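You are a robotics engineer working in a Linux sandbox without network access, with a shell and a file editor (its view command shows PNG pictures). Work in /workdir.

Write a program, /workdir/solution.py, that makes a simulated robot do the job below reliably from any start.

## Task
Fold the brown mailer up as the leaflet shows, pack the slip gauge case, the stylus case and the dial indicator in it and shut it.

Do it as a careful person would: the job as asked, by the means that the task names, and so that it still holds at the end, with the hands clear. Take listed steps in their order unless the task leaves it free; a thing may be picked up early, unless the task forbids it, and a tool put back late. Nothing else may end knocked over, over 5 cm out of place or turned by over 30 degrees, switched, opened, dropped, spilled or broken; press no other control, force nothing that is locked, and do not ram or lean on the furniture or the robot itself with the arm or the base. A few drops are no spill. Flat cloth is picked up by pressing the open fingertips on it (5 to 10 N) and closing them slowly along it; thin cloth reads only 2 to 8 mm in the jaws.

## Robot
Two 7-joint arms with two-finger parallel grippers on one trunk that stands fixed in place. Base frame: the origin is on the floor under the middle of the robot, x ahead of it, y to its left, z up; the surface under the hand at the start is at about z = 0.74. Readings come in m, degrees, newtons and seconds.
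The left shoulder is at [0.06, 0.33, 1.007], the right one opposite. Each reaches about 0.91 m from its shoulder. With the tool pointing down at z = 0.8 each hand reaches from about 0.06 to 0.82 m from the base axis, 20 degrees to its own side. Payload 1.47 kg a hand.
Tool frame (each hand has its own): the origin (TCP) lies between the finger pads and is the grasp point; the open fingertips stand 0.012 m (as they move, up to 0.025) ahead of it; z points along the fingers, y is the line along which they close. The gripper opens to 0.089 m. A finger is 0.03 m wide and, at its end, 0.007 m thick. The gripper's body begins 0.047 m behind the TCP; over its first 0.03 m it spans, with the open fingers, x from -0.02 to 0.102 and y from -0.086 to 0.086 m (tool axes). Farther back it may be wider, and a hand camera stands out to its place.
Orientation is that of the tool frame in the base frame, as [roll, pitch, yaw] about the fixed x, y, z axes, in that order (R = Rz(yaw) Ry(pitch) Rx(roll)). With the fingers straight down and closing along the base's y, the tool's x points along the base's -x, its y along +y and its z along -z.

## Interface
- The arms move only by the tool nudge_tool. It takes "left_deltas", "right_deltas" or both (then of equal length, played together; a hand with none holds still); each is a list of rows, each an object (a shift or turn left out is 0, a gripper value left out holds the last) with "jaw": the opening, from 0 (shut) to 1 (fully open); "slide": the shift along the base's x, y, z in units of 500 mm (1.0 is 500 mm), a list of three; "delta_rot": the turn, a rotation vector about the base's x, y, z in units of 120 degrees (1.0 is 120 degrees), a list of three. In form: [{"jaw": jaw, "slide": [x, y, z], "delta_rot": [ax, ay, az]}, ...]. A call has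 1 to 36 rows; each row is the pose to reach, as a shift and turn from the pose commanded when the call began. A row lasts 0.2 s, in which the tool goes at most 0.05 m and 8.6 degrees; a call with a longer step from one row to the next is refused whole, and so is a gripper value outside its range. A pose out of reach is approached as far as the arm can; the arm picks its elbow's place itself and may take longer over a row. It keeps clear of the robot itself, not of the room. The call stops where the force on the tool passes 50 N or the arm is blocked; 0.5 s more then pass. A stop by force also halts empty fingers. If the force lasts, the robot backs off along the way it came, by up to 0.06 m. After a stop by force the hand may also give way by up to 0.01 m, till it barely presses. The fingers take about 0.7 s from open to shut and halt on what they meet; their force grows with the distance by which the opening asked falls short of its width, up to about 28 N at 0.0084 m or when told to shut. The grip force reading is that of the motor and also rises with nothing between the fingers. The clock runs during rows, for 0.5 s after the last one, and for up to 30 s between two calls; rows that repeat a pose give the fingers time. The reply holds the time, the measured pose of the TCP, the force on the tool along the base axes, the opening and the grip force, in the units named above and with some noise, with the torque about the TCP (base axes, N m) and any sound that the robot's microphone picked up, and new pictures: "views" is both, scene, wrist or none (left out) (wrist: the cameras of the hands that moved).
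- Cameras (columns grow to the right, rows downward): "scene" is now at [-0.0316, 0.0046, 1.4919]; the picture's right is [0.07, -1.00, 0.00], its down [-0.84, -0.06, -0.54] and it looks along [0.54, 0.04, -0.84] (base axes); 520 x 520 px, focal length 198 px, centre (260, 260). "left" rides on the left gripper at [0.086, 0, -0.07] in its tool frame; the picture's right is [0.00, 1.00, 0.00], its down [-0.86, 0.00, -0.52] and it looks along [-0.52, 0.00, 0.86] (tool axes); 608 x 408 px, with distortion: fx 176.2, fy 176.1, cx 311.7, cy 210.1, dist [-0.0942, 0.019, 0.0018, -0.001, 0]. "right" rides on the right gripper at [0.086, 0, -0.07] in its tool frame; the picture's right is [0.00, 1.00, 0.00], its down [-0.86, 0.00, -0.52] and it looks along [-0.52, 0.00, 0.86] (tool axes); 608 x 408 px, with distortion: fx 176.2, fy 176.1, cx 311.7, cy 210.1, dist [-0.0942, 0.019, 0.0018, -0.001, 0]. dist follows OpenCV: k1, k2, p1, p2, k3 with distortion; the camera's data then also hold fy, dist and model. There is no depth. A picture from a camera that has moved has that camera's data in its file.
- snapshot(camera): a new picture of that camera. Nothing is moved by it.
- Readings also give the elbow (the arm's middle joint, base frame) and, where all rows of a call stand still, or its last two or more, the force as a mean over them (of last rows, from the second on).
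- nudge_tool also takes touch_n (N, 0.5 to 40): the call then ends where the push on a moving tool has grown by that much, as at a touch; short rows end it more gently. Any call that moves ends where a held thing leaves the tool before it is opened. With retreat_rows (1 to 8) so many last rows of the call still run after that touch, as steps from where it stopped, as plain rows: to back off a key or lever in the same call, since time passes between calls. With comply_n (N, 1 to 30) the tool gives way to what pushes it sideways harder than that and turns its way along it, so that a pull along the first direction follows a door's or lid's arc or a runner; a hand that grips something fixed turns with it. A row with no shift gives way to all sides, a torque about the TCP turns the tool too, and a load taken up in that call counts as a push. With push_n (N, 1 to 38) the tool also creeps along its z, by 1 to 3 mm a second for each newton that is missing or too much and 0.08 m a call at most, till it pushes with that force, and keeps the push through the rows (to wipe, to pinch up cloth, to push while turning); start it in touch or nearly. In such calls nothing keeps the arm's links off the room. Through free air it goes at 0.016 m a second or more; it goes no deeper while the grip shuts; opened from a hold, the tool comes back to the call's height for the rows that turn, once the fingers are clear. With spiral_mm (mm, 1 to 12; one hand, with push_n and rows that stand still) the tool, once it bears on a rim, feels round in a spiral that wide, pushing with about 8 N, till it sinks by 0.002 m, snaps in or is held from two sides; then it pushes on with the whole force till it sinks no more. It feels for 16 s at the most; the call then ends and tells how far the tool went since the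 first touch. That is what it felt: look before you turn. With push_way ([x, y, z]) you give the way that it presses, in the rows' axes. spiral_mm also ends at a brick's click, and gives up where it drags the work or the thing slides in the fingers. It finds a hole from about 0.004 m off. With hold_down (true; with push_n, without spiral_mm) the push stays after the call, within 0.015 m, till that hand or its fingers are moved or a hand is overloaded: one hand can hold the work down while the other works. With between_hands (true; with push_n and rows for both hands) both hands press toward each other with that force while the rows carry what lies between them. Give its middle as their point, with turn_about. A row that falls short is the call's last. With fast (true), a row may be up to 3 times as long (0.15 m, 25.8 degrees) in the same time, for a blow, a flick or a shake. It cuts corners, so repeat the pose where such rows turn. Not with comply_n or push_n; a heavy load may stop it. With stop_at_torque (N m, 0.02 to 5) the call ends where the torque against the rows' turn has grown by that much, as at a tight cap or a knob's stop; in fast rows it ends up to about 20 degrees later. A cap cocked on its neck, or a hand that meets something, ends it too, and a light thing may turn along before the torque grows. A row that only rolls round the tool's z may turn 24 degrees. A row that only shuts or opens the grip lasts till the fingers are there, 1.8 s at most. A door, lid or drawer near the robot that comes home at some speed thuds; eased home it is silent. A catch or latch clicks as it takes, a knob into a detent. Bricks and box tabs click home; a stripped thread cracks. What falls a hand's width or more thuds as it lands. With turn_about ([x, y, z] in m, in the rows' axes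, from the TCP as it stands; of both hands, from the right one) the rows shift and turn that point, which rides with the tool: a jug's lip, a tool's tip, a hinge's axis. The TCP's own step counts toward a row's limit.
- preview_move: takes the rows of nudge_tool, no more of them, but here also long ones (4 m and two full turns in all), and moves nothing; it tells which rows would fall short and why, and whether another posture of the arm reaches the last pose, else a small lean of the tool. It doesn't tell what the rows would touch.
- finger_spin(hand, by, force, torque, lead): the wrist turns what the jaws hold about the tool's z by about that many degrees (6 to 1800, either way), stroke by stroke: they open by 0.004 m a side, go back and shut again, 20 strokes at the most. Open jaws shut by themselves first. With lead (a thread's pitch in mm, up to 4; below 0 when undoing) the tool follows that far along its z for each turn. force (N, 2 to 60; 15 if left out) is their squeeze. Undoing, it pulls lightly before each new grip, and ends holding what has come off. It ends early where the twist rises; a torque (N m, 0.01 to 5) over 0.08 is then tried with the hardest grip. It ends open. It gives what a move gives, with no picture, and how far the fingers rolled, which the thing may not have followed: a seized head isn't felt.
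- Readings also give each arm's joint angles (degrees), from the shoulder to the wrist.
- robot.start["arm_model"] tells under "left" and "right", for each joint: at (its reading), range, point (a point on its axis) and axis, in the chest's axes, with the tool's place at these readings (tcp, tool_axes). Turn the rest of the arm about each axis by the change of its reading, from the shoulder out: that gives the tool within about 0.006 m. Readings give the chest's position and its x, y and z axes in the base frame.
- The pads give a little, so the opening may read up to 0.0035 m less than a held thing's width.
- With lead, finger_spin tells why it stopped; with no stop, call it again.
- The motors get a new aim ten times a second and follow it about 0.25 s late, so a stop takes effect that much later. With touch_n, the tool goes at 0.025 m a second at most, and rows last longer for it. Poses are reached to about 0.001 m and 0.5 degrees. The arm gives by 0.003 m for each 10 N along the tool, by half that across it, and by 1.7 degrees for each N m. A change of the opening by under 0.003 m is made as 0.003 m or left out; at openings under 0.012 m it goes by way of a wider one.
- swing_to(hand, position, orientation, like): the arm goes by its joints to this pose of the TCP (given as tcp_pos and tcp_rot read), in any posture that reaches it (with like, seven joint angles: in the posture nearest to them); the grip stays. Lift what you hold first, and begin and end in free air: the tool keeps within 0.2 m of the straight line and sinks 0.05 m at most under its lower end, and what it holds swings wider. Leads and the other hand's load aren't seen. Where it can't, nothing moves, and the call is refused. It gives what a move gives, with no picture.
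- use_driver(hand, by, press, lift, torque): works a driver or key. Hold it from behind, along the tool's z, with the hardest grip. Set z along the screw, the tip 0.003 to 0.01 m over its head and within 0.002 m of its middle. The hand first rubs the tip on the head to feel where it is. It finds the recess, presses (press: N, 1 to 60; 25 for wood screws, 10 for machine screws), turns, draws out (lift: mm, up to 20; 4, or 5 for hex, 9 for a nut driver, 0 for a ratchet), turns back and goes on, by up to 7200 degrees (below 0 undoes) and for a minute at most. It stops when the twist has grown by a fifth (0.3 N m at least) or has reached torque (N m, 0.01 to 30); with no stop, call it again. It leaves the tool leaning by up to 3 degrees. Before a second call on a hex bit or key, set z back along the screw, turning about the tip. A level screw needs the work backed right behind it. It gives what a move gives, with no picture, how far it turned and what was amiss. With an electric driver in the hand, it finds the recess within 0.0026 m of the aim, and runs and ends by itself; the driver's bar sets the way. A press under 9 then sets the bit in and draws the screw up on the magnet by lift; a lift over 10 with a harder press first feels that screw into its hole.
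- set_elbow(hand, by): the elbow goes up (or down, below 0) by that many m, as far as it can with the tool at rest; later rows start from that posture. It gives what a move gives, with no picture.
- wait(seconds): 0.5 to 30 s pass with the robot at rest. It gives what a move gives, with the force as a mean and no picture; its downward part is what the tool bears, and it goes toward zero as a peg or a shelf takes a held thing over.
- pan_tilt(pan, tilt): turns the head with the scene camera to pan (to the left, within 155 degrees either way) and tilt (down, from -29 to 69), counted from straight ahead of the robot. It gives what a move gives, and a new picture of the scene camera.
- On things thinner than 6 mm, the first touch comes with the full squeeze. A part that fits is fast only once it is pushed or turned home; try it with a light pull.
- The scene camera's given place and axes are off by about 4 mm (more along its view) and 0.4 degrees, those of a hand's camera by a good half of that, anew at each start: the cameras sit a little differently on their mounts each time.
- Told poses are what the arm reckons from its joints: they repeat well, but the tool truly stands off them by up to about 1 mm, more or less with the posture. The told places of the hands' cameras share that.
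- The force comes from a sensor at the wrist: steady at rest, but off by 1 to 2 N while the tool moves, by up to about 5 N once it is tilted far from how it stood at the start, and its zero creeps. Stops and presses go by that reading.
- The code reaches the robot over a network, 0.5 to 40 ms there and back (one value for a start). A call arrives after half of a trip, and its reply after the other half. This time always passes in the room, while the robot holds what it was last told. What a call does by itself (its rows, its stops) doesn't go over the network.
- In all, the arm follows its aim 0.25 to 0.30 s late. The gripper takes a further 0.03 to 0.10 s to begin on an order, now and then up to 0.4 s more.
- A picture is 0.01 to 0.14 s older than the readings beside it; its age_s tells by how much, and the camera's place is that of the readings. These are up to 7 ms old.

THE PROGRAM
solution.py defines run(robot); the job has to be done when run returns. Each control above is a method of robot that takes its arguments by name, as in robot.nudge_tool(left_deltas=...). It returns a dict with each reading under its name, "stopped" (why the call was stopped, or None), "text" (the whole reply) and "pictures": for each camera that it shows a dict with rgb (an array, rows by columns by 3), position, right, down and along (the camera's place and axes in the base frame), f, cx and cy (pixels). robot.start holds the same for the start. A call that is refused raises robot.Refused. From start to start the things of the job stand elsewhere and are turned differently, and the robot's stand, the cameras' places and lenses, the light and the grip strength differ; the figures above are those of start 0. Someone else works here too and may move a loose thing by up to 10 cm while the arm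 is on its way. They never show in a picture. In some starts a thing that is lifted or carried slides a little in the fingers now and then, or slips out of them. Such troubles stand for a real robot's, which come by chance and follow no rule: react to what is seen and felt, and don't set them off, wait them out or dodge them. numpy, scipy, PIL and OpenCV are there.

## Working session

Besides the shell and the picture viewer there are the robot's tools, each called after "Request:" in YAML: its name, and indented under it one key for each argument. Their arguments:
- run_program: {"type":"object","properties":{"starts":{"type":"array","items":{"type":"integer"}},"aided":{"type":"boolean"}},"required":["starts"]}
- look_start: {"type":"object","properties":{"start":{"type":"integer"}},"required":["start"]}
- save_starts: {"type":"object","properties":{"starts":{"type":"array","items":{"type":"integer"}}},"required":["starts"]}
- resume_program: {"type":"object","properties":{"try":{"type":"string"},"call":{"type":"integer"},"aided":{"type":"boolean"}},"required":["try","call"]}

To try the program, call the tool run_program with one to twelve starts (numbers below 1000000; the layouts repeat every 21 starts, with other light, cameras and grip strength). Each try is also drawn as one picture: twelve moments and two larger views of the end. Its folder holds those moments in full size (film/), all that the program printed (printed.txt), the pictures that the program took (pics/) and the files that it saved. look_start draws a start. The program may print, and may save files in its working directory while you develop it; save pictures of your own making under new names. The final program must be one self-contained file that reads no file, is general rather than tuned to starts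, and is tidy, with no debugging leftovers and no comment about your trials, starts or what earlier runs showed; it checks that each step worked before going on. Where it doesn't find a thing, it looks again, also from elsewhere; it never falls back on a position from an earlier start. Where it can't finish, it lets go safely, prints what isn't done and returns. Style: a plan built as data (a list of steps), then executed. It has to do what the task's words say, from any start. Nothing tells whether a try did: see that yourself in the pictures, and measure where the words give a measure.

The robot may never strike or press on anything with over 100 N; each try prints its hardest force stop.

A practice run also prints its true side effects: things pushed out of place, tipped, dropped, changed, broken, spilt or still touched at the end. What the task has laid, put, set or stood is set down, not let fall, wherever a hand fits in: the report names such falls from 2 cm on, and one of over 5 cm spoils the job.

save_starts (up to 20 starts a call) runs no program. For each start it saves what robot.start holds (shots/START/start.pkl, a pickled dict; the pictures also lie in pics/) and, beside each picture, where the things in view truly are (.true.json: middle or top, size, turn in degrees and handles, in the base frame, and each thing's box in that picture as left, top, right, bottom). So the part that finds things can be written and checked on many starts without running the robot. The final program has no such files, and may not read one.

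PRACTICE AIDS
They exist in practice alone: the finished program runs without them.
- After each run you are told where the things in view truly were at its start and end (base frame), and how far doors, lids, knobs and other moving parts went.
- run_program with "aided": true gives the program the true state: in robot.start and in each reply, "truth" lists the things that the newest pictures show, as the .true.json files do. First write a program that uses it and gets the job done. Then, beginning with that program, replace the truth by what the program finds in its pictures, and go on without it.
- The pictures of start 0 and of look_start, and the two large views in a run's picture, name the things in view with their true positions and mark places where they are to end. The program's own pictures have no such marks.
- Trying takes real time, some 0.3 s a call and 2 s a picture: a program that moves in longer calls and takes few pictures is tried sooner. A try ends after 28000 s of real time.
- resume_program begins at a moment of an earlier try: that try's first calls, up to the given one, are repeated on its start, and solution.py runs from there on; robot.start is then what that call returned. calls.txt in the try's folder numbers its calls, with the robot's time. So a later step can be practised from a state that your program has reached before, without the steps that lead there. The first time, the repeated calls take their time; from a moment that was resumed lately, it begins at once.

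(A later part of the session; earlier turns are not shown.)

```bash
cd /workdir/src; sed -n 1,400p e_job.py
```

```text
# ---------------------------------------------------------------- the job

SQUARE = -90.0
PIVOT = np.array([0., 30, 0])
SLIP = 0.6
ELBOW_ROOM = rectangle(-380, 390, -190, 150), rectangle(0, 390, 150, 285)
LOOKOUTS = ((420, 220, 330), (560, 330, 300), (380, 420, 280), (600, 150, 330))
EASY_REACH = 650
AT_REST, LEANING, NEARLY_UPRIGHT, UPRIGHT = 67, 76, 88.5, 89
PACKING_LEAN = 10
LID_TILT = 55


class Job:
    def __init__(self, robot):
        self.arms, self.eyes = Arms(robot), Eyes(robot)
        self.place = self.site = self.chart = None
        self.folds = {name: 0 for name in PANELS}
        self.lying = {}
        self.slid = 0

    # -------- moving in the mailer's frame

    @property
    def axes(self):
        return turn(UP, self.place[2])

    def at(self, tip, R, opening=0., on=np.eye(4)):
        """The point that puts the fingertips there, in the mailer's frame as moved by on."""
        T = lying(self.place) @ on
        R = T[:3, :3] @ R
        return carry(T, tip) - R[:, 2] * tips_ahead(opening), R, opening

    def panel(self, name, **folds):
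        return folded({**self.folds, **{key.replace('_', ' '): angle for key, angle in folds.items()}})[name]

    def tip(self, hand):
        p, R = self.arms.pose(hand)
        return carry(np.linalg.inv(lying(self.place)), p + R[:, 2] * tips_ahead(self.arms.opening(hand)))

    def shifted(self, hand, by, jaw=None):
        return self.arms.goal[hand][0] + self.axes @ np.asarray(by, float), None, jaw

    def moved(self, hand, T):
        p, R = self.arms.goal[hand]
        return carry(T, p), T[:3, :3] @ R, None

    def go(self, hand, *points, **options):
        return self.arms.move({hand: points}, **options)

    def press(self, hand, force, way=-UP, rows=5, **options):
        self.go(hand, *[STAY] * rows, push_n=force, push_way=(self.axes @ unit(way)).tolist(), **options)

    def hold_down(self, hand, spot, R, force=22):
        low = CARD + 15 * abs(R[2, 0]) + 4 * abs(R[2, 1])
        self.go(hand, self.at([*spot, low + 30], R), self.at([*spot, low + 2], R))
        self.go(hand, self.at([*spot, low - 5], R), touch_n=3, step=1.4)
        self.press(hand, force, hold_down=True, rows=3)

    def lift(self, *hands, by=45):
        self.arms.move({hand: [self.shifted(hand, by * UP), STAY] for hand in hands})
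        self.arms.sync(*hands)

    def vantage(self, hand):
        return self.at([SIDE[hand] * 145, -60, 180], from_front(0) @ turn(UP, 15 * SIDE[hand]), FULL)

    def aside(self, hand):
        return self.at([SIDE[hand] * 290, -40, 200], from_front(0) @ turn(UP, 35 * SIDE[hand]), FULL)

    def elbows_up(self):
        for hand in HANDS:
            self.arms.swing(hand, 'elbow up', self.lookout(hand, *LOOKOUTS[0])[1])

    def recentre(self, hand):
        """Draws the mailer, which that hand holds, to the work place."""
        self.go(hand, self.moved(hand, lying(self.site) @ np.linalg.inv(lying(self.place))), step=15)
        self.place = self.site.copy()

    # -------- looking

    def parts(self):
        return mailer_parts(self.place, self.folds)

    def locate(self, views, free=()):
        """Finds the mailer and the angles of the free folds in the views; tells whether they bear that out."""
        def shape(values):
            return mailer_parts(values[:3], {**self.folds, **dict(zip(free, values[3:]))})

        def guesses():
            angles = [self.folds[name] for name in free]
            if self.place is not None:
                yield [[*self.place, *angles]] + [[*self.place, angle, *angles[1:]] for angle in range(5, 90, 20) if free]
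                yield [[*place, *angles] for place in search_mailer(views, self.folds, self.place, (125, 125, 40))]
            yield [[*place, *angles] for place in search_mailer(views, self.folds, (560, -40, 0), (200, 275, 180))]
        for group in guesses():
            fits = [fit(views, shape, guess, [12, 12, 5] + [8] * len(free)) for guess in group]
            values, doubt = max(fits, key=lambda found: merit(views, shape(found[0])))
            agree, against = votes(views, shape(values))
            dbg('  fit', len(group), values.round(1), doubt.round(1), agree, against)  #D
            if agree > 50 and agree > 3.5 * against and doubt[:3].max() < 2:
                self.place = np.array([*values[:2], wrapped(values[2])])
                self.folds.update(zip(free, values[3:]))
                return True
        return False

    def look(self, *hands, free=()):
        """Looks at the mailer from above with these hands, and again from higher up if it isn't found."""
        self.arms.move({hand: [self.vantage(hand), STAY] for hand in hands})
        views = self.eyes.views(*hands)
        if not self.locate(views, free):
            self.arms.move({hand: [self.shifted(hand, [SIDE[hand] * 60, -30, 110]), STAY] for hand in hands})
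            views = self.eyes.views('scene', *hands)
            require(self.locate(views, free), 'the mailer is not to be seen in the state that it should be in')
        st(self, 'looked', look=True)  #D
        return views

    def note_items(self, views, names):
        """Notes where these things lie; gives those that the views don't show."""
        found = {name: find_item(views, ITEMS[name], self.parts()) for name in names}
        self.lying.update({name: place for name, place in found.items() if place is not None})
        dbg('  items', {n[:4]: None if p is None else p.round() for n, p in found.items()})  #D
        return [name for name, place in found.items() if place is None]

    def lookout(self, hand, x, y, height):
        return np.array([x, -SIDE[hand] * y, TABLE + height]), turn(UP, -15 * SIDE[hand]) @ DOWN, FULL

    def seek(self, name):
        for lookout in LOOKOUTS:
            self.arms.move({hand: [self.shifted(hand, [0, 0, max(0, 280 - self.tip(hand)[2])]), self.lookout(hand, *lookout), STAY]
                            for hand in HANDS})
            if not self.note_items(self.eyes.views('scene', *HANDS), [name]):
                return
        raise Trouble(f'the {name} is not to be seen')

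    def survey(self):
        """Finds the blank, the things to pack and a work place that is clear of the leaflet."""
        views = [View(picture, camera, self.eyes.casts, self.eyes.mounts) for camera, picture in self.arms.robot.start['pictures'].items()]
        self.elbows_up()
        for lookout in LOOKOUTS:
            self.arms.move({hand: [self.lookout(hand, *lookout), STAY] for hand in HANDS})
            fresh = self.eyes.views('scene', *HANDS)
            views += fresh
            if self.locate(fresh):
                break
        require(self.place is not None, 'the blank is not to be seen')
        self.eyes.calibrate(fresh, self.place)
        st(self, 'surveyed', look=True)  #D
        for name in self.note_items(fresh, ITEMS):
            self.seek(name)
        self.chart = Chart(views)
        self.chart.add(self.parts() + [ITEMS[name].parts(place)[0] for name, place in self.lying.items()])
        needed = at_height(np.vstack([filling(rectangle(-420, 420, -60, 155), 15), filling(rectangle(-170, 170, 155, 260), 15),
                                      filling(rectangle(-105, 105, 260, 330), 15)]), 0)
        sites = [np.array([x, y, SQUARE]) for x in range(460, 531, 5) for y in range(-120, 41, 10) if x > self.chart.front + 75]
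        require(sites, 'the table is too far away')
        self.site = min(sites, key=lambda site: length((site[:2] - (495, -10)) * (1, 0.6))
                        + 20 * (~self.chart.free(carry(lying(site), needed))).sum())
        dbg('site', self.site, self.chart.front, (~self.chart.free(carry(lying(self.site), needed))).sum())  #D

    # -------- making room and sliding the blank to the work place

    def route(self):
        """The places through which the blank slides to the work place, the way round that keeps clear of the leaflet."""
        start, end = (carry(lying(place), PIVOT)[:2] for place in (self.place, self.site))
        short = wrapped(self.site[2] - self.place[2])
        routes = []
        for by in (short, short - np.sign(short) * 360) if abs(short) > 120 else (short,):
            shares = np.linspace(0, 1, 25)
            yaws = self.place[2] + by * shares
            routes.append(np.array([[*(start + (end - start) * share - (turn(UP, yaw) @ PIVOT)[:2]), yaw] for share, yaw in zip(shares, yaws)]))

        def hindrances(route):
            specks = np.vstack([part for place in route for part in mailer_parts(place, {}, SPECKS)])
            return (~self.chart.free(specks[specks[:, 0] > self.chart.front + 10])).sum() + 0.2 * np.ptp(route[:, 2])
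        return min(routes, key=hindrances)

    def taken(self):
        """Points of the table that the blank or the hands are going to sweep."""
        room = at_height(np.vstack([filling(zone, 25) for zone in ELBOW_ROOM]), 0)
        swept = [part for place in self.route()[::2] for part in mailer_parts(place, {}, SPECKS)]
        return np.vstack([carry(lying(self.site), room), *swept])[:, :2]

    def in_the_way(self, name, taken):
        item = ITEMS[name]
        outline = np.vstack([item.outline, [item.stem, 0]])
        corners = carry(lying(self.lying[name]), at_height(outline, 0))[:, :2]
        return np.linalg.norm(corners[:, None] - taken, axis=2).min() < 20 or length(self.from_shoulder(self.lying[name])) > EASY_REACH

    def hand_for(self, place):
        return 'left' if place[1] > self.site[1] else 'right'

    def from_shoulder(self, place):
        return place[:2] - self.arms.links[self.hand_for(place)].points[1, :2]

    def park(self, name, taken):
        """Sets the thing down at the nearest spot that is out of the way."""
        spots = lattice(np.arange(max(self.chart.front + 60, 380), 720, 15), np.arange(self.chart.right + 50, self.chart.left - 50, 10))
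        around = at_height(filling(rectangle(-45, 90, -45, 45), 15), 0)
        others = [place[:2] for other, place in self.lying.items() if other != name]
        spots = [spot for spot in spots if np.linalg.norm(taken - spot, axis=1).min() > 68 and length(self.from_shoulder(spot)) < EASY_REACH - 15
                 and all(length(spot - other) > 115 for other in others) and self.chart.free(around + [*spot, 0]).all()]
        require(spots, f'there is no room to put the {name} aside')
        spot = min(spots, key=lambda spot: length(spot - self.lying[name][:2]) + 0.5 * length(spot - (520, 0)))
        hand, flipped, lean = self.pick(name, outward=True)
        place = np.array([*spot, -SIDE[hand] * 55])
        above, near, lowest = (self.grip(name, place, lean, height) for height in (26, 7, -4))
        self.go(hand, self.shifted(hand, 26 * UP), *self.round_to(hand, above), near, step=30)
        self.set_down(hand, name, lowest, 8)
        self.lying[name] = place + (0, 0, 180 * flipped)
        self.lift(hand, by=70)
        st(self, 'parked')  #D

    def stroke(self):
        """Slides the blank a part of its way under two fingertips, which go further than it does."""
        route = self.route()
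        start, end = (carry(lying(place), PIVOT) for place in (route[0], route[-1]))
        by = route[-1, 2] - route[0, 2]
        share = 1 / np.ceil(max(abs(by) / 48, length(end - start) / 70)) / SLIP
        shift, by = (end - start) * share, by * share

        def fingertip(hand, part, height):
            s = SIDE[hand]
            R = aim([0, s * sin(8), -cos(8)], [-cos(20), s * sin(20), 0])
            spot = start + shift * (part - 0.5 * (1 - SLIP)) + turn(UP, by * (part - 0.5)) @ [0, -s * 115, CARD + height]
            return spot - R[:, 2] * tips_ahead(0), R, 0
        parts = np.linspace(0, 1, 2 + int((length(shift) + 2 * abs(by)) / 12))[1:]
        push = dict(push_n=4, push_way=(-UP).tolist())
        self.arms.move({hand: [fingertip(hand, 0, 70), fingertip(hand, 0, 3)] for hand in HANDS})
        self.arms.move({hand: [STAY] * 3 for hand in HANDS}, **push)
        self.arms.move({hand: [(self.arms.goal[hand][0] + fingertip(hand, part, 0)[0] - fingertip(hand, 0, 0)[0], None, None) for part in parts]
                        for hand in HANDS}, **push)
        st(self, 'stroked', True)  #D
        self.lift(*HANDS, by=40)
        centre, yaw = start + shift * SLIP, self.place[2] + by * SLIP
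        self.place = np.array([*(centre - turn(UP, yaw) @ PIVOT)[:2], yaw])

    def make_room(self):
        """Puts aside what is in the way and slides the blank to the work place, looking again after each move."""
        for _ in range(16):
            taken = self.taken()
            blocking = [name for name in ITEMS if self.in_the_way(name, taken)]
            if blocking:
                try:
                    self.park(max(blocking, key=lambda name: abs(self.lying[name][1])), taken)
                except Dropped:
                    self.let_go()
            elif length(self.place[:2] - self.site[:2]) > 20 or abs(wrapped(self.place[2] - SQUARE)) > 6:
                self.stroke()
            else:
                return
            self.arms.move({hand: [*self.round_to(hand, self.lookout(hand, 470, 230, 240)), STAY] for hand in HANDS})
            views = self.eyes.views(*HANDS)
            require(self.locate(views) or self.locate(self.eyes.views('scene', *HANDS)), 'the blank is not to be seen')
            st(self, 'seen', look=True)  #D
            self.note_items(views, ITEMS)
        raise Trouble('the blank does not come to the work place')

    def calibrate(self):
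        """Learns how the hand cameras sit, from views of the blank with each hand turned two ways."""
        for _ in range(3):
            self.elbows_up()
            views = self.look(*HANDS)
            for hand in HANDS:
                s, other = SIDE[hand], OTHER[hand]
                self.arms.move({hand: [self.at([s * 10, 30, 170], aim(-UP, [-s, 0.3, 0]), FULL), STAY, STAY], other: [self.aside(other)]})
                views += self.eyes.views(hand)
                if hand == HANDS[0]:
                    self.arms.move({hand: [self.vantage(hand)]})
            place = self.eyes.calibrate(views, self.place)
            dbg('mounts', self.eyes.mounts, place)  #D
            if place is not None:
                self.place = place
                st(self, 'calibrated', look=True)  #D
                return
            self.make_room()
        raise Trouble('the views of the blank do not agree')

    # -------- the front and back walls

    def raise_front_wall(self):
        """Buckles the front wall up by its edge while the floor is held down, and bends it well past upright."""
        x, spot, forward = -30, (-15, 42), np.array([0., 1, 0])
        R, hold = from_front(0), aim([-0.6 * sin(25), -0.8 * sin(25), -cos(25)], [-0.9, 0.4, 0])
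        edge = np.array([x, -HALF_Y - WALL, 0.4])

        def arc(angle):
            return np.array([0, -WALL * cos(angle), WALL * sin(angle)])

        def behind(angle):
            if angle < 90:
                return self.at([x, -HALF_Y - 15 - MID - WALL * cos(angle), np.interp(angle, (35, 90), (14, 45))], R)
            leaning = from_front(np.interp(angle, (100, 140), (0, 15)))
            return self.at(carry(self.panel('front wall', front_wall=angle), [x, -HALF_Y - 46, 0]) + 15 * leaning[:, 0], leaning)
        for _ in range(5):
            self.arms.move({'right': [self.at([60, 50, 110], hold), self.at([*spot, 50], hold)],
                            'left': [self.at(edge + [-70, -30, 110], R), self.at(edge - 24 * forward + 50 * UP, R)]})
            st(self, 'ready', True)  #D
            self.hold_down('right', spot, hold)
            if self.folds['front wall'] < 20:
                self.go('left', self.at(edge - 20 * forward + 3 * UP, R), self.at(edge - 19 * forward + UP, R), self.at(edge - 18 * forward, R))
                self.go('left', self.at(edge - 8 * forward, R), touch_n=2, step=1.4)
                self.press('left', 13, forward)
                st(self, 'push')  #D
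                for first, last in ((0, 12), (12, 27), (27, 45), (45, 66)):
                    self.go('left', *[self.shifted('left', arc(angle) - arc(first)) for angle in np.linspace(first, last, 5)[1:]],
                            push_n=13, push_way=(self.axes @ -unit(arc((first + last) / 2 - 5))).tolist())
                st(self, 'arc')  #D
                self.go('left', self.shifted('left', [0, -20, -4]), self.shifted('left', [0, -42, -6]), STAY, step=12)
                self.arms.sync('left')
                self.place[:2] += (self.axes @ (self.tip('right') - [*spot, 0]))[:2]
            self.go('left', self.at(edge - 18 * forward + 14 * UP, R), *[behind(angle) for angle in np.linspace(35, 137, 11)])
            st(self, 'over')  #D
            self.go('left', *[behind(angle) for angle in (120, 100, 80, 60)], self.at([x, -125, 95], R), step=25)
            self.lift('right', by=70)
            self.folds['front wall'] = AT_REST
            self.look(*HANDS, free=['front wall'])
            if self.folds['front wall'] > 52:
                self.folds['front wall'] = min(self.folds['front wall'], AT_REST)
                return
            if self.folds['front wall'] < 20:
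                self.make_room()
        raise Trouble('the front wall does not stay up')

    def wall_pinch(self, hand, angle, depth=28, opening=0):
        """The point astride the front wall, with the hand leaning inward so that the wrist stays bent."""
        s = SIDE[hand]
        R = aim([s * sin(8), cos(8), 0], [-s, 0, 0])
        return self.at([s * 62, -HALF_Y - WALL + depth, MID], R, opening, self.panel('front wall', front_wall=angle))

    def take_front_wall(self, hand, angle):
        """Pinches the front wall, sets it to that angle and draws the mailer to the work place."""
        for _ in range(3):
            first = self.folds['front wall'] + 9
            self.go(hand, self.wall_pinch(hand, first, -40, 40), self.wall_pinch(hand, first, 28, 40))
            self.go(hand, self.wall_pinch(hand, first))
            st(self, 'pinched', True)  #D
            if 1.5 < self.arms.opening(hand) < 6:
                self.place, self.folds['front wall'] = self.site.copy(), angle
                self.go(hand, self.wall_pinch(hand, angle), step=15)
                st(self, 'brought', True)  #D
                return
            self.leave_front_wall(hand)
            self.look(*HANDS)
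        raise Trouble('the front wall is not between the fingers')

    def leave_front_wall(self, hand):
        self.go(hand, self.wall_pinch(hand, LEANING), *[self.wall_pinch(hand, LEANING, 28, 40)] * 3, self.wall_pinch(hand, LEANING, -30, 40))
        self.folds['front wall'] = AT_REST

    def tilted(self, hand, angle):
        """The point at which that hand has rolled the mailer onto the edge on its own side."""
        s = SIDE[hand]
        return self.moved(hand, about(carry(lying(self.place), [s * HALF_X, 0, 0]), self.axes @ [0, s, 0], angle))

    def raise_back_wall(self):
        """Gets a finger under the lid and bends the back wall well past upright while the blank is held down."""
        def behind(angle):
            R = from_side(1, np.interp(angle, (12, 32), (66, 88)))
            on = self.panel('back wall', back_wall=angle)
            face = on[:3, 2]
            return self.at(carry(on, [np.interp(angle, (20, 40), (100, 90)), HALF_Y + 145, 0]) - R[:, 0] * 15 * np.clip(face[2] * 4, -1, 1) - R[:, 1] * 5 * np.sign(face @ R[:, 1]), R)
        low = from_side(1, 66)
        for _ in range(3):
            if self.folds['back wall'] < 25:
                self.go('right', self.at([220, 60, 150], from_side(1, 30)))
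                self.take_front_wall('left', LEANING)
                self.go('right', self.at([200, 205, 80], low), self.at([170, 205, 18], low))
                st(self, 'beside', True)  #D
                self.go('left', self.tilted('left', 12))
                self.go('right', self.at([100, 205, 18], low))
                st(self, 'under')  #D
                self.leave_front_wall('left')
                self.go('left', self.at([-30, -10, 90], from_side(-1, 10)))
                self.hold_down('left', (-30, -10), from_side(-1, 10))
                st(self, 'hold', True)  #D
                self.go('right', *[behind(angle) for angle in (15, 25, 35, 45, 55, 64, 73, 82, 90, 80, 70, 60, 50, 38)])
                st(self, 'eased')  #D
                self.lift('left', by=100)
                self.folds['back wall'] = 39
                self.look('left', free=['back wall'])
            else:
                p, R, _ = behind(self.folds['back wall'] - 20)
                self.go('right', self.at([260, 0, 170], from_side(1, 40)), (p + self.axes @ [110, 0, 0], R, 0), (p, R, 0))
            self.go('left', self.at([-187, -10, 100], from_side(-1, 42)))
            self.hold_down('left', (-187, -10), from_side(-1, 42), 28)
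            st(self, 'hold', True)  #D
            self.go('right', *[behind(angle) for angle in (*range(55, 136, 10), 141, 146, 150)])
            st(self, 'bent', True)  #D
            self.arms.wait(7)
            self.go('right', *[behind(angle) for angle in np.linspace(140, 70, 10)])
            self.go('right', self.shifted('right', [110, 10, 0]), self.at([240, 0, 170], from_side(1, 45)))
            self.lift('left', by=100)
            self.folds.update({'back wall': 78, 'lid': 5})
            self.look(*HANDS, free=['back wall', 'lid'])
            if self.folds['back wall'] > 68:
                return
        raise Trouble('the back wall does not stay up')
```

```bash
cd /workdir/src; sed -n 400,790p e_job.py
```

```text
    # -------- the ears

    def fold_ear(self, hand, wall):
        """Pushes the ear in from behind, then squeezes it flat against its wall so that it springs back to square.

        At the back wall the hand comes in tipped forward, so that its camera passes in front of the lid's wing.
        Tells whether the fingers felt the ear on the wall.
        """
        s, w = SIDE[hand], {'front': -1, 'back': 1}[wall]
        on = folded({f'{wall} wall': UPRIGHT})[f'{wall} wall']
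        R = aim([-s * sin(68), -w * cos(68), 0], [-s * cos(68), w * sin(68), 0])

        def go(first, *legs):
            self.go(hand, *[self.at([s * (EAR_CREASE + out), w * (HALF_Y + 32), MID + (inner + outer) / 2],
                                    turn([1, 0, 0], tipped * (w > 0)) @ R, inner - outer, on) for out, inner, outer, tipped in ramp(first, *legs)])
        go((85, -28, -28, 0), (1, 85, -28, -28, 0), (1, 45, -28, -28, 0), (2, 45, 0, 0, 0), (1, 41, 13, 13, 5), (1, 32, 25, 25, 10),
           (3, 20, 33, 33, 14), (3, 18, 38, -24, 14), (1, 18, 38, -24, 14), (2, -7, 38, -24, 14), (3, -7, 38, -5, 14))
        st(self, 'backed', True)  #D
        go((-7, 38, -5, 14), (2, -25, 36, -4, 12), (6, -25, 3.5, -1.5, 0), (6, -25, 3.5, -1.5, 0))
        st(self, 'squeezed'); dbg(self.arms.opening(hand), self.arms.last[hand + '_gripper_force'])  #D
        felt = self.arms.opening(hand) > 5.6
        go((-25, 3.5, -1.5, 0), (6, -25, 36, -2.5, 5), (2, -7, 38, -4, 10), (2, 30, 38, -7, 10), (2, 85, 38, -7, 0))
        return felt

    def fold_ears(self, hand):
        """Folds both ears on that side while the other hand holds the front wall upright."""
        self.go(hand, self.at([SIDE[hand] * 230, -60, 140], from_side(SIDE[hand], 35)))
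        self.take_front_wall(OTHER[hand], NEARLY_UPRIGHT)
        for wall in ('front', 'back'):
            require(self.fold_ear(hand, wall) or self.fold_ear(hand, wall), f'the {hand} {wall} ear does not fold')
            self.folds[f'{hand} {wall} ear'] = 93
        self.go(hand, self.at([SIDE[hand] * 210, -20, 130], from_side(SIDE[hand], 45)))

    def change_hands(self):
        self.leave_front_wall('left')
        self.look(*HANDS, free=['back wall', 'lid'])

    def square_up(self):
        """Pinches the two left ears together, with both walls leaning alike, and pushes them down till the walls stand.

        The walls stop a little short of upright, for the side walls have to pass between them.
        """
        R, arm = from_front(18), 60
        self.folds['front wall'] = LEANING
        self.go('right', self.wall_pinch('right', LEANING))
        self.look('left', free=['back wall'])
        rest = self.folds['back wall'] - 1

        def pinch(height, opening):
            return self.at(np.array([-EAR_CREASE, 3, 11 + arm * cos(rest)]) - R[:, 2] * height, R, opening)
        self.arms.move({'right': [self.wall_pinch('right', rest)], 'left': [pinch(90, 30)]})
        self.go('left', pinch(0, 30))
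        st(self, 'astride', True); fine(self)  #D
        self.go('left', pinch(0, 0))
        require(1.5 < self.arms.opening('left') < 8, 'the left ears are not between the fingers')
        self.go('right', *[(None, None, 30)] * 3, self.wall_pinch('right', rest, -30, 30))
        lowest = self.tip('left')[2] - arm * (cos(rest) - cos(NEARLY_UPRIGHT))
        fine(self)  #D
        for push in (self.tip('left')[2] - lowest + 3, *[1.2] * 8):
            self.go('left', self.shifted('left', -push * UP), STAY, step=1.5)
            fine(self)  #D
            if self.tip('left')[2] < lowest + 0.6 or self.arms.force('left')[2] > 32:
                break
        self.press('left', 1, rows=8)
        self.folds.update({'front wall': NEARLY_UPRIGHT, 'back wall': NEARLY_UPRIGHT})
        fine(self)  #D
        self.look('right', free=['back wall'])
        require(self.folds['back wall'] > 84, 'the walls do not come upright')
        self.recentre('left')

    # -------- the side walls

    def side_pinch(self, hand, x, z, lean, opening):
        """The point that puts the inner fingertip x out from the middle and z up."""
        s = SIDE[hand]
        R = aim([-s * sin(lean), 0, -cos(lean)], [0, -1, 0])
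        return self.at([s * (x + opening / 2 * cos(lean)), -25, z - opening / 2 * sin(lean)], R, opening)

    def roll_side(self, hand):
        """Raises the side wall, rolls it over the ears and snaps it in, while the other hand holds the box."""
        holder = OTHER[hand]

        def pinch(*values):
            return self.side_pinch(hand, *values)

        def rising(angle, r=116):
            return pinch(HALF_X + r * cos(angle) + 7 * sin(angle), MID + r * sin(angle) - 7 * cos(angle), np.interp(angle, (6, 25), (42, 60)), 0)

        def rolling(angle, opening=None):
            reach = np.interp(angle, (110, 150), (38, 47))
            crease, r = (HALF_X, reach + 6.7) if angle < 90 else (91.6, reach)
            x, z = crease - r * sin(angle) + MID * cos(angle), MID + WALL + r * cos(angle) + MID * sin(angle)
            lean = np.interp(angle, (0, 90, 130, 155), (60, 45, 20, -3))
            return pinch(x, z, lean, opening or max(np.interp(angle, (0, 60, 70), (60, 66, 0)), (100.3 - x) / cos(lean)))

        def closing(x, z, lean):
            return pinch(x, z, lean, (100.3 - 38 * sin(lean) - x) / cos(lean))
        self.arms.swing(hand, 'elbow out', pinch(255, 70, 40, 0)[1])
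        self.go(hand, pinch(265, 150, 40, 0), pinch(255, 50, 40, 0), pinch(250, 8, 40, 0))
        st(self, 'beside', True)  #D
        level = (*self.arms.goal[holder], None)
        self.go(holder, self.tilted(holder, 9))
        self.go(hand, pinch(218, 6, 40, 0), pinch(214, 20, 42, 0))
        self.go(holder, level)
        st(self, 'level')  #D
        self.go(hand, *[rising(angle) for angle in np.linspace(14, 50, 5)], *[rising(*row) for row in ramp((50, 116), (5, 90, 110))])
        st(self, 'risen', True)  #D
        self.go(hand, *[rolling(0, opening) for opening in range(10, 61, 10)], *[rolling(angle) for angle in np.linspace(10, 110, 15)])
        st(self, 'roll110')  #D
        self.go(hand, *[rolling(angle) for angle in np.linspace(117, 155, 7)], closing(66, 17, -5), closing(61, 8, -8))
        st(self, 'deep', True)  #D
        self.go(hand, *[closing(*row) for row in ramp((61, 8, -8), (4, 73, 8.5, -8), (6, 83, 9.5, -5), (4, 91, 10, 0))], *[(None, None, 0)] * 2)
        st(self, 'closed')  #D
        require(6 < self.arms.opening(hand) < 14, f'the {hand} wall does not fold down inside')
        self.folds.update({'front wall': UPRIGHT, 'back wall': UPRIGHT, f'{hand} outer wall': 90, f'{hand} wall top': 93, f'{hand} inner wall': 86})

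    def seat_tabs(self, hand):
        """Presses on top of the side wall till its tabs click home."""
        s, R = SIDE[hand], from_front(0)
        self.go(hand, *[(None, None, 26)] * 2, self.at([s * 95, -20, 85], R, 26))
        for y, force in ((-20, 24), (15, 30), (-30, 30)):
            self.go(hand, self.at([s * 95, y, 85], R), STAY, self.at([s * 95, y, 72], R))
            self.press(hand, force, rows=6)
            st(self, 'pressed')  #D
            self.lift(hand, by=35)
            if self.arms.clicks >= 2 * sum(self.folds[f'{side} outer wall'] > 0 for side in HANDS):
                return
        raise Trouble(f'the tabs of the {hand} wall do not click home')

    def take_side(self, hand):
        self.go(hand, self.side_pinch(hand, 82, 90, 0, 26), self.side_pinch(hand, 82, 35, 0, 26), (None, None, 0))
        st(self, 'side held', True)  #D
        require(6 < self.arms.opening(hand) < 14, f'the {hand} wall is not between the fingers')

    def leave_side(self, hand):
        self.go(hand, *[(None, None, 24)] * 2, self.shifted(hand, [0, -25 * (self.tip(hand)[2] < 20), 85]))

    # -------- packing

    def grip(self, name, place, lean, above=0, opening=0):
        """The point for a grip across the thing, as it lies at that place, with the camera opposite its x."""
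        R = turn(UP, place[2]) @ aim([sin(lean), 0, -cos(lean)], [-1, 0, 0])
        return np.array([*place[:2], TABLE + 2.4 + 15 * abs(sin(lean)) + above]) + R[:, 2] * (2 - tips_ahead(ITEMS[name].width)), R, opening

    def pick(self, name, outward=False):
        """Takes the thing from the table, with the fingers leaning as for packing or else outward, for a longer reach.

        Gives the hand, whether the thing's x points to the camera, and the lean.
        """
        item = ITEMS[name]
        wide = min(FULL, item.width + 26)
        for _ in range(6):
            place = self.lying[name]
            hand, arm = self.hand_for(place), self.from_shoulder(place)
            s, heading = SIDE[hand], np.degrees(np.arctan2(arm[1], arm[0]))
            yaw = heading - s * (110 + wrapped(-s * (place[2] - heading) - 110, 180))
            lean = np.interp(length(arm), (600, 700), (5, 18)) * cos(yaw - heading) if outward else PACKING_LEAN
            hover = place[:2] - unit(arm) * max(0, length(arm) - 690)
            self.go(hand, *self.detour(hand, self.grip(name, (*hover, yaw), lean, 70, FULL)), STAY)
            seen = fit_item(self.eyes.views(hand), item, place)
            dbg('  hover', name, place.round(), None if seen is None else seen.round(1), truth_item(self, name), self.arms.joints(hand).round())  #D
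            if seen is None:
                self.seek(name)
                continue
            self.lying[name] = seen
            yaw += wrapped(seen[2] - yaw, 180)
            if length(seen[:2] - place[:2]) > 25 or -s * (yaw - heading) < 10:
                continue
            above, near, lowest = (self.grip(name, (*seen[:2], yaw), lean, height, wide) for height in (40, 17, 0))
            self.go(hand, above, near)
            if self.go(hand, lowest, touch_n=4, step=5):
                self.go(hand, (None, None, 0))
                st(self, 'gripped')  #D
                if abs(self.arms.opening(hand) - item.width) < 6:
                    self.arms.carried = {hand: item.width}
                    return hand, abs(wrapped(seen[2] - yaw)) > 90, lean
            self.go(hand, *[(None, None, wide)] * 2, self.shifted(hand, 60 * UP))
        raise Trouble(f'the {name} does not come into the fingers')

    def detour(self, hand, point):
        """Points that take the hand high enough over the table, and round the standing lid, to that point."""
        height = max(self.arms.goal[hand][0][2], TABLE + 110)
        points = [self.arms.goal[hand][0]]
        if self.folds['back wall'] and max(points[0][0], point[0][0]) > self.place[0]:
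            points.append(carry(lying(self.place), [SIDE[hand] * 280, -30, 0]))
        over = np.array([*point[0][:2], max(point[0][2], TABLE + 110)]), *point[1:]
        return [(np.array([*p[:2], height]), None, None) for p in points] + self.round_to(hand, over) + [point]

    def round_to(self, hand, point):
        """Points that take the hand to that point, turning the way that keeps the wrist off its stop."""
        p, R = self.arms.goal[hand]
        midway = (np.array([*(p + point[0])[:2] / 2, point[0][2]]), turn(UP, -SIDE[hand] * 100) @ DOWN, None)
        return [midway, point] if length(twist(point[1], R)) > 140 else [point]

    def set_down(self, hand, name, lowest, slack):
        """Lowers the thing till it bears, and opens the fingers by slack."""
        self.go(hand, lowest, touch_n=3, step=2.5)
        st(self, 'set')  #D
        self.arms.carried = {}
        self.go(hand, *[(None, None, ITEMS[name].width + slack)] * 3)

    def pack(self, name):
        """Sets the thing down in the middle part of the box, then pushes it aside to leave room for the next."""
        item = ITEMS[name]
        for _ in range(4):
            hand = self.hand_for(self.lying[name])
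            self.go(OTHER[hand], self.aside(OTHER[hand]))
            self.look(hand)
            try:
                hand, flipped, _ = self.pick(name)
                s, y = SIDE[hand], 4 + (0 if not item.stem else 5 if flipped else -9)

                def held(x, y, above, lean=0):
                    p, R, _ = self.grip(name, (*carry(lying(self.place), [x, y, 0])[:2], self.place[2] - SQUARE), PACKING_LEAN, above)
                    T = about(p + R[:, 2] * 20, self.axes[:, 1], lean)
                    return carry(T, p), T[:3, :3] @ R, None
                self.go(hand, self.shifted(hand, 28 * UP), *self.round_to(hand, held(s * 260, -30, 28)), held(s * 170, -15, 28), held(s * 160, -15, 84),
                        held(item.berth, -10, 84, item.lean), held(item.berth, y, 65, item.lean), held(item.berth, y, 26, item.lean), step=30)
                st(self, 'inside', True)  #D
                self.set_down(hand, name, held(item.berth, y, -1, item.lean), 7)
            except Dropped:
                self.let_go()
                self.seek(name)
                continue
            del self.lying[name]
            if item.shove:
                R, side = from_front(PACKING_LEAN), item.berth - item.width / 2 - 15
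                self.go(hand, self.shifted(hand, 22 * UP), self.at([side, y, 32], R), STAY, self.at([side, y, 11], R))
                self.go(hand, self.at([item.shove - item.width / 2 - 8, y, 11], R), step=7)
                st(self, 'shoved')  #D
                self.go(hand, self.shifted(hand, [-4, 0, 3]))
            self.go(hand, self.shifted(hand, [0, -15, 90]))
            dbg('  packed', name, truth_item(self, name, True))  #D
            return
        raise Trouble(f'the {name} keeps slipping out of the fingers')

    # -------- the lid

    def centre_box(self):
        self.look(*HANDS, free=['lid'])
        if length(self.place[:2] - self.site[:2]) > 15 or abs(self.place[2] - SQUARE) > 4:
            self.take_side('left')
            self.recentre('left')
            self.leave_side('left')
            self.look(*HANDS, free=['lid'])

    def wing_pinch(self, hand, wing, lid, opening, above=0, lead=0):
        s = SIDE[hand]
        on = folded({'back wall': UPRIGHT, 'lid': lid, f'{hand} wing': wing})[f'{hand} wing']
        return self.at([s * (WING_CREASE + 30) + self.slid, LID_CREASE + 80 + above, MID], aim([0, -1, 0], [s * cos(lead), 0, sin(lead)]), opening, on)

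    def skew(self, wings):
        """By how much the box has turned while the fingers closed on its wings."""
        place = self.place
        self.folds.update({'left wing': wings, 'right wing': wings})
        self.locate(self.eyes.views(*HANDS), ['lid', 'left wing', 'right wing'])
        skew, self.place = self.place[2] - place[2], place
        dbg('NOTE skew', skew)  #D
        return np.clip(skew, -7, 7)

    def fold_wings(self):
        """Pinches both wings from above, folds them in and tilts the lid by them till they are between the side walls."""
        lead = 50

        def go(*rows):
            self.arms.move({hand: [self.wing_pinch(hand, *row) for row in rows] for hand in HANDS})
        for _ in range(3):
            self.centre_box()
            lid = self.folds['lid']
            for hand in HANDS:
                self.arms.swing(hand, 'over the wing', self.wing_pinch(hand, 0, lid, 66, 0, lead)[1])
            bite = [(angle, lid, CARD + 1 + 30 * sin(lead - angle) / cos(lead - angle), 0, lead - angle) for angle in np.linspace(0, lead, 9)]
            go((0, lid, 66, 130, lead), (0, lid, 66, 45, lead))
            st(self, 'over', True)  #D
            go((0, lid, 66, 0, lead), (0, lid, 52, 0, lead), *bite[:4])
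            st(self, 'bitten', True)  #D
            go(*bite[4:], (lead, lid, 0))
            st(self, 'pinched', True)  #D
            if all(1.5 < self.arms.opening(hand) < 6 for hand in HANDS):
                self.slid = WING_CREASE * sin(self.skew(lead)) / sin(lead)
                go(*ramp((lead, lid, 0), (2, lead + 5, lid, 0), (5, 96, lid, 0), (3, 96, lid, 0), (4, 96, 28, 0), (2, 91, 42, 0), (2, 91, LID_TILT, 0)))
                st(self, 'tilted', True)  #D
                self.folds.update({'lid': LID_TILT, 'left wing': 89, 'right wing': 89})
                return
            go(*bite[::-1], (0, lid, 66, 130, lead))
            self.elbows_up()
        raise Trouble('the wings do not come between the fingers')

    def leave_wing(self, hand):
        self.go(hand, *[self.wing_pinch(hand, 89, LID_TILT, 16)] * 3, self.wing_pinch(hand, 89, LID_TILT, 16, 45))
        self.go(hand, self.shifted(hand, [SIDE[hand] * 70, 20, 70]))

    def tuck_pinch(self, lid, tuck, opening, out=0):
        on = folded({'back wall': UPRIGHT, 'lid': lid, 'tuck': tuck})['tuck']
        return self.at([58 + out, TUCK_CREASE + 36, MID], aim([-1, 0, 0], [0, -1, 0]), opening, on)

    def take_tuck(self):
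        """The right hand goes from its wing to the tuck flap, so that the lid is held all the time."""
        self.leave_wing('right')
        self.arms.swing('right', 'level', self.tuck_pinch(LID_TILT, 0, 40)[1])
        self.go('right', self.tuck_pinch(LID_TILT, 0, 40, 120), self.tuck_pinch(LID_TILT, 0, 40))
        st(self, 'astride', True)  #D
        self.go('right', self.tuck_pinch(LID_TILT, 0, 0))
        require(1.5 < self.arms.opening('right') < 6, 'the tuck flap is not between the fingers')
        self.leave_wing('left')

    def straddle(self, lid, tuck, on_lid, on_tuck, gap=0, back=0):
        """The point with one fingertip on the lid and one on the tuck flap, that far from the crease between them."""
        moved = folded({'back wall': UPRIGHT, 'lid': lid, 'tuck': tuck})
        top = carry(moved['lid'], [-25, TUCK_CREASE - on_lid, 0])
        front = carry(moved['tuck'], [-25, TUCK_CREASE + on_tuck, -gap])
        return self.at((top + front) / 2 + np.array([0, -0.3, 1]) * back, aim(np.cross(top - front, [1, 0, 0]), [-1, 0, 0]), length(top - front))

    def fold_tuck(self):
        """The right hand creases the tuck flap and leaves it, with the lid, in the fork of the left hand."""
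        lid = LID_TILT
        self.arms.swing('left', 'camera out', self.straddle(lid, 0, 45, 30, 3)[1])
        self.go('left', *[self.straddle(lid, 0, 45, 30, 3, back) for back in (70, 10, 0)])
        st(self, 'straddled', True)  #D
        for angles in ([*np.linspace(8, 88, 11), 88, 88, 88], np.linspace(80, 40, 6)):
            self.arms.move({'right': [self.tuck_pinch(lid, angle, 0) for angle in angles],
                            'left': [self.straddle(lid + 2, angle, 45, 32, 4) for angle in angles]})
            st(self, 'folded', True)  #D
        self.go('right', *[self.tuck_pinch(lid + 1, 40, 24)] * 3)
        self.go('right', self.tuck_pinch(lid + 1, 40, 24, 70))

    def shut(self):
        """While the right hand holds the box, the left one guides the tuck flap in and presses the lid home."""
        def on_lid(angle, lean, opening):
            tip = carry(folded({'back wall': UPRIGHT, 'lid': angle})['lid'], [-25, TUCK_CREASE - 48, 0])
            return self.at(tip - np.array([0, cos(lean), sin(lean)]) * opening / 2, aim([0, sin(lean), -cos(lean)], [-1, 0, 0]), opening)
        hold = aim([-sin(68), 0, -cos(68)], [0, 1, 0])
        self.go('right', self.at([130, 10, 100], hold), self.at([115, 10, 84], hold), self.at([94.5, 10, 77], hold))
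        self.press('right', 15, rows=3, hold_down=True)
        st(self, 'held', True)  #D
        self.go('left', *[self.straddle(*row) for row in ramp((LID_TILT + 2, 40, 45, 32), (10, LID_TILT, 130, 50, 42))])
        st(self, 'tucked', True)  #D
        self.go('left', *[self.straddle(*row) for row in ramp((LID_TILT, 130, 50, 42), (5, 69, 126, 50, 40))])
        st(self, 'entered', True)  #D
        self.go('left', *[on_lid(*row) for row in ramp((70, 25, 44), (2, 70, 18, 64), (4, 73, -10, 70))])
        st(self, 'turned', True)  #D
        self.go('left', *[on_lid(angle, -10, 70) for angle in (78, 83, 88)])
        self.press('left', 10, rows=15)
        st(self, 'pressed')  #D
        self.lift('right', by=80)
        self.lift('left', by=80)
        self.folds.update({'lid': 91, 'tuck': 89})
        self.arms.move({hand: [self.shifted(hand, [SIDE[hand] * 90, -20, 60]), STAY] for hand in HANDS})
        require(self.locate(self.eyes.views('scene', *HANDS), ['lid']) and self.folds['lid'] > 85, 'the lid does not stay shut')
        st(self, 'end', look=True)  #D

    def let_go(self):
        """Sets down what a hand carries, opens the fingers a little and takes both hands up and out of the way."""
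        for hand in list(self.arms.carried):
            self.arms.carried = {}
            self.go(hand, self.shifted(hand, -max(self.tip(hand)[2] - 3, 0) * UP), touch_n=3, step=5)
        self.arms.sync(*HANDS)
        self.arms.move({hand: [(None, None, min(FULL, self.arms.opening(hand) + 16))] * 3 for hand in HANDS})
        for hand in HANDS:
            p, R = self.arms.goal[hand]
            if p[2] < TABLE + 180:
                p = p - 70 * R[:, 2]
                self.go(hand, (p, None, None), (p + UP * max(0, TABLE + 180 - p[2]), None, None))
        self.arms.sync(*HANDS)


PLAN = [
    ('find the blank and the things to pack', Job.survey),
    ('make room and slide the blank to the work place', Job.make_room),
    ('calibrate the hand cameras', Job.calibrate),
    ('fold the front wall up', Job.raise_front_wall),
    ('fold the back wall up', Job.raise_back_wall),
    ('fold the right ears in', Job.fold_ears, 'right'),
    ('let go of the front wall', Job.change_hands),
    ('fold the left ears in', Job.fold_ears, 'left'),
    ('set the walls square', Job.square_up),
    ('roll the right wall over its ears', Job.roll_side, 'right'),
    ('click the right tabs home', Job.seat_tabs, 'right'),
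    ('take hold of the right wall', Job.take_side, 'right'),
    ('let go of the left ears', Job.leave_side, 'left'),
    ('roll the left wall over its ears', Job.roll_side, 'left'),
    ('click the left tabs home', Job.seat_tabs, 'left'),
    ('let go of the right wall', Job.leave_side, 'right'),
    ('bring the elbows up', Job.elbows_up),
    *[(f'pack the {name}', Job.pack, name) for name in ITEMS],
    ('fold the wings in', Job.fold_wings),
    ('take hold of the tuck flap', Job.take_tuck),
    ('fold the tuck flap', Job.fold_tuck),
    ('shut the lid', Job.shut),
]
```

```bash
cd /workdir/src; cat d_vision.py
```

```text
# ---------------------------------------------------------------- seeing

def sample(image, uv):
    """The image's values at these pixels; 0 outside it."""
    flat = np.clip(uv.reshape(-1, 2), -9, 9999).astype(np.float32)
    rows = np.vstack([flat, np.zeros((-len(flat) % 512 + 512, 2), np.float32)]).reshape(-1, 512, 2)
    return cv2.remap(image, rows, None, cv2.INTER_LINEAR).ravel()[:len(flat)].reshape(uv.shape[:-1])


class View:
    """One picture without its distortion. Its tone is -1 on the table, 1 on card and near 0 on grey things."""

    def __init__(self, picture, camera, casts, mounts):
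        self.camera, self.mounts = camera, mounts
        self.told = np.array(picture['position']) * 1000
        self.axes = np.array([picture[k] for k in ('right', 'down', 'along')], float)
        self.focal = np.array([picture['f'], picture.get('fy', picture['f'])])
        self.centre = np.array([picture['cx'], picture['cy']], float)
        rgb = np.asarray(picture['rgb'], np.float32)
        if picture.get('dist') is not None:
            lens = lambda centre: np.array([[self.focal[0], 0, centre[0]], [0, self.focal[1], centre[1]], [0, 0, 1]])
            maps = cv2.initUndistortRectifyMap(lens(self.centre), np.array(picture['dist'], float), None, lens(self.centre + 30),
                                               (rgb.shape[1] + 60, rgb.shape[0] + 60), cv2.CV_32FC1)
            rgb, self.centre = cv2.remap(rgb, *maps, cv2.INTER_LINEAR), self.centre + 30
        red, green, _ = cv2.split(cv2.GaussianBlur(rgb, (0, 0), 0.6))
        teal = (red < 0.92 * green) & (green > 60)
        if teal.mean() > 0.08 or camera not in casts:
            casts[camera] = 0.8 / np.median(red[teal] / green[teal]) if teal.any() else 1.0
        self.bright = red * np.float32(casts[camera])
        self.tone = (self.bright - green) / (self.bright + green + 8) / 0.103

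    def project(self, points):
        """The pixels of these points, far outside the picture for those behind the camera."""
        shift, on_hand, of_arm = self.mounts[self.camera]
        seen = ((points - self.told) @ (twisted(of_arm) @ self.axes.T) - shift) @ twisted(on_hand)
        depth = seen[..., 2:]
        return np.where(depth > 10, self.centre + self.focal * seen[..., :2] / np.maximum(depth, 10), -1e4)

    def cover(self, parts):
        """The pixels that these convex parts cover, and the two corners of each edge round each of them."""
        mask = np.zeros(self.tone.shape, np.float32)
        edges, first = [np.zeros((0, 2), int)], 0
        for part in parts:
            uv = self.project(part)
            if np.abs(uv).max() < 3000:
                hull = cv2.convexHull(uv.astype(np.float32), returnPoints=False).ravel()
                cv2.fillConvexPoly(mask, np.round(uv[hull] * 8).astype(np.int32), 1, shift=3)
                edges.append(first + np.stack([hull, np.roll(hull, -1)], 1))
            first += len(part)
        return mask, np.vstack(edges)

    def silhouette(self, parts):
        """Pixels along the outline of the parts, with the outward direction and the edge of each."""
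        mask, edges = self.cover(parts)
        a, b = self.project(np.vstack(parts))[edges.T]
        sizes = np.linalg.norm(b - a, axis=1)
        counts = np.diff(np.floor(np.cumsum(sizes) / 3), prepend=0).astype(int)
        which = np.repeat(np.arange(len(edges)), counts)
        share = (np.arange(len(which)) - (np.cumsum(counts) - counts)[which] + 0.5) / counts[which]
        pixels = a[which] + (b - a)[which] * share[:, None]
        outward = (b - a)[which][:, ::-1] * (1, -1) / sizes[which, None]
        keep = ((sample(mask, pixels + 2 * outward) + sample(mask, pixels + 4 * outward) < 0.1)
                & (sample(mask, pixels - 3 * outward) > 0.9))
        return pixels[keep], outward[keep], edges[which[keep]]

    def marks(self, parts, levels, reach):
        """Where, within reach of the outline of the parts, the tone falls through these levels."""
        pixels, outward, edges = self.silhouette(parts)
        offsets = np.arange(-reach - 2.5, reach + 3, 0.5)
        tones = sample(self.tone, pixels[:, None] + offsets[:, None] * outward[:, None])
        high, middle, low = levels
        inner, outer = tones[:, 5:-6], tones[:, 6:-5]
        found = (inner >= middle) & (outer < middle) & (tones[:, :-11] > high) & (tones[:, 11:] < low)
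        shifts = np.where(found, offsets[5:-6] + 0.5 * (inner - middle) / np.maximum(inner - outer, 1e-6), 99)
        shift = shifts[np.arange(len(shifts)), np.abs(shifts).argmin(1)]
        keep = shift < 99
        return (pixels + shift[:, None] * outward)[keep], edges[keep]

    def votes(self, parts, levels):
        """How many places along the outline of the parts bear it out, and how many speak against it."""
        pixels, outward, _ = self.silhouette(parts)
        inside, outside = (sample(self.tone, pixels + way * outward) for way in (-2.5, 2.5))
        return np.array([((inside > levels[0]) & (outside < levels[2])).sum(),
                         ((inside < -0.6) | (outside > levels[1] + 0.8)).sum()])

    def misses(self, corners, marks):
        pixels, edges = marks
        a, b = self.project(corners)[edges.T]
        along, off = b - a, pixels - a
        return (along[:, 0] * off[:, 1] - along[:, 1] * off[:, 0]) / (np.linalg.norm(along, axis=1) + 1e-9)


def fit(views, shape, guess, spread, levels=CARD_EDGE, reaches=(10, 6, 3, 2)):
    """The values, about guess, with which the outline of shape(values) suits the views best, and their uncertainty."""
    guess, spread = np.array(guess, float), np.array(spread, float)
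    values = guess.copy()
    for reach in reaches:
        parts = shape(values)
        marks = [view.marks(parts, levels, reach) for view in views]

        def misses(values):
            corners = np.vstack(shape(values))
            return np.concatenate([view.misses(corners, found) for view, found in zip(views, marks)])
        now = misses(values)
        slopes = np.stack([(misses(values + step) - now) / 0.05 for step in 0.05 * np.eye(len(values))], 1)
        change = np.zeros(len(values))
        for scale in (1, 0.5, 0.3, 0.25, 0.25):
            weights = 0.1 / (1 + ((now + slopes @ change) / (scale * reach)) ** 2)
            normal = slopes.T * weights @ slopes + np.diag(spread ** -2)
            change = -np.linalg.solve(normal, slopes.T * weights @ now + (values - guess) / spread ** 2)
        values += change
    return values, np.sqrt(np.diag(np.linalg.inv(normal)))


def votes(views, parts, levels=CARD_EDGE):
    return sum(view.votes(parts, levels) for view in views)


def merit(views, parts, levels=CARD_EDGE):
    return votes(views, parts, levels) @ (1, -1)


def search(views, specks, worth, around, span, steps, count=1):
    """Places, within span of around, at which the specks of a thing fall on the tones of most worth."""
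    maps = [worth(view.tone).astype(np.float32) for view in views]

    def scored(around, span, step):
        xs, ys, yaws = (c + d * np.arange(-(s // d), s // d + 1) for c, s, d in zip(around, span, step))
        shifts = at_height(lattice(xs, ys), TABLE)[:, None]
        scores = [sum(sample(image, view.project(specks @ turn(UP, yaw).T + shifts)).sum(1) for view, image in zip(views, maps))
                  for yaw in yaws]
        return lattice(xs, ys, yaws), np.transpose(scores).ravel()
    coarse, fine = np.array(steps)
    places, scores = scored(around, span, coarse)
    for _ in range(count):
        best = places[scores.argmax()]
        scores[(np.abs(places - best) < 2.5 * coarse).all(1)] = -np.inf
        near, worths = scored(best, coarse, fine)
        yield near[worths.argmax()]


def search_mailer(views, folds, around, span):
    specks = np.vstack(mailer_parts((0, 0, 0), folds, SPECKS)) - TABLE * UP
    return search(views, specks, lambda tone: np.interp(tone, (-0.9, -0.3, 0.5, 0.9), (-1.5, 0, 0, 1)), around, span,
                  [(25, 25, 10), (6, 6, 2.5)], count=5)


class Chart:
    """The table top as the views show it, in cells of the base frame."""
    CELL = 4
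    XS, YS = np.arange(200, 1000, CELL), np.arange(-760, 760, CELL)
    CELLS = lattice(XS, YS).reshape(len(XS), len(YS), 2)

    def __init__(self, views):
        seen = np.any([sample(view.tone, view.project(at_height(self.CELLS, TABLE))) < -0.6 for view in views], 0)
        self.bare = cv2.morphologyEx(seen.astype(np.uint8), cv2.MORPH_OPEN, np.ones((3, 3), np.uint8))
        require(self.bare.mean() > 0.1, 'the table is not in view')
        self.front = self.XS[self.bare.mean(1) > 0.2].min()
        self.right, self.left = self.YS[self.bare.mean(0) > 0.2][[0, -1]]

    def add(self, parts):
        """Counts the cells under and closely round these parts as table, as far as the table goes."""
        under = np.zeros_like(self.bare)
        for part in parts:
            cells = (part[:, 1::-1] - (self.YS[0], self.XS[0])) / self.CELL
            cv2.fillConvexPoly(under, cv2.convexHull(np.round(cells).astype(np.int32)), 1)
        self.bare |= cv2.dilate(under, np.ones((9, 9), np.uint8)) & (self.XS >= self.front)[:, None]

    def free(self, points):
        """For each point, whether no more than the table and the things of the job is there."""
        cells = (points[..., 1::-1] - (self.YS[0], self.XS[0])) / self.CELL
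        return sample(self.bare.astype(np.float32), cells) > 0.5

    @classmethod
    def candidates(cls, views, item, mailer):
        """Places where the item's colour lies with table or mailer all round it, the likeliest first."""
        def disc(radius):
            offsets = lattice(*[np.arange(-20, 21) * cls.CELL] * 2)
            return (np.linalg.norm(offsets, axis=1) <= radius).reshape(41, 41).astype(np.float32)
        core, ring = disc(0.6 * item.radius), disc(item.radius + 22) - disc(item.radius + 8)
        scores = []
        for view in views:
            uv = view.project(at_height(cls.CELLS, TABLE + item.top))
            tone, covered = sample(view.tone, uv), sample(view.cover(mailer)[0], uv) > 0.5
            like = (tone > item.tones[0]) & (tone < item.tones[1]) & ~covered & (sample(view.bright, uv) > 45)
            share = lambda mask, kernel: cv2.filter2D(mask.astype(np.float32), -1, kernel / kernel.sum())
            scores.append(share(like, core) * share((tone < -0.55) | covered, ring) ** 2)
        score = np.max(scores, 0) + np.mean(scores, 0)
        for _ in range(3):
            if score.max() < 0.12:
                return
            best = cls.CELLS[np.unravel_index(score.argmax(), score.shape)]
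            score[np.linalg.norm(cls.CELLS - best, axis=2) < 50] = 0
            yield best


def fit_item(views, item, around):
    """The item's place near around, with its stem along x if it has one; None if its outline is not there."""
    low, high = item.tones
    worth = lambda tone: np.where(tone < -0.6, -1, np.where((tone > low) & (tone < high), 1, 0.3))
    guess, = search(views, at_height(filling(item.outline, 6), item.top), worth, (*around[:2], 0),
                    (21, 21, 0 if item.stem else 90), [(7, 7, 15), (2, 2, 3)])
    place, _ = fit(views, item.parts, guess, (15, 15, 0.1 if item.stem else 20), item.edge, (6, 4, 3, 2))
    agree, against = votes(views, item.parts(place), item.edge)
    if agree < 0.3 * max(len(view.silhouette(item.parts(place))[0]) for view in views) or against > 0.7 * agree:
        return None
    if item.stem:
        yaws = np.arange(0, 360, 3)
        line = lambda aside: np.array([carry(lying([*place[:2], yaw]), lattice(range(29, item.stem - 3, 2), [aside], [8])) for yaw in yaws])
        tone = lambda aside: sum(np.minimum(sample(view.tone, view.project(line(aside))), 0.3).mean(1) for view in views)
        place[2] = yaws[(tone(0) - np.maximum(tone(-7), tone(7))).argmax()]
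    return place


def find_item(views, item, mailer):
    for around in Chart.candidates(views, item, mailer):
        place = fit_item(views, item, around)
        if place is not None:
            return place
    return None


class Eyes:
    """The three cameras, with their colour casts and their mounts: a shift and a twist on the hand, and a twist of the arm."""

    def __init__(self, robot):
        self.robot = robot
        self.casts = {}
        self.mounts = {camera: np.zeros((3, 3)) for camera in ('scene', *HANDS)}

    def views(self, *cameras):
        return [View(self.robot.snapshot(camera=camera)['pictures'][camera], camera, self.casts, self.mounts) for camera in cameras]

    def calibrate(self, views, place):
        """Fits the mounts of the hand cameras to views of the flat blank; gives its place, or None if they disagree."""
        def shape(values):
            self.mounts.update(zip(HANDS, values[3:].reshape(2, 3, 3)))
            return mailer_parts(values[:3], {})
        values, _ = fit(views, shape, [*place, *np.zeros(18)], [10, 10, 4, *np.repeat([2.5, 0.3, 0.2] * 2, 3)], reaches=(10, 8, 6, 4, 3, 2))
        if all(agree > 3 * against for agree, against in (view.votes(shape(values), CARD_EDGE) for view in views)):
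            return values[:3]
        shape(np.zeros(21))
        return None
```

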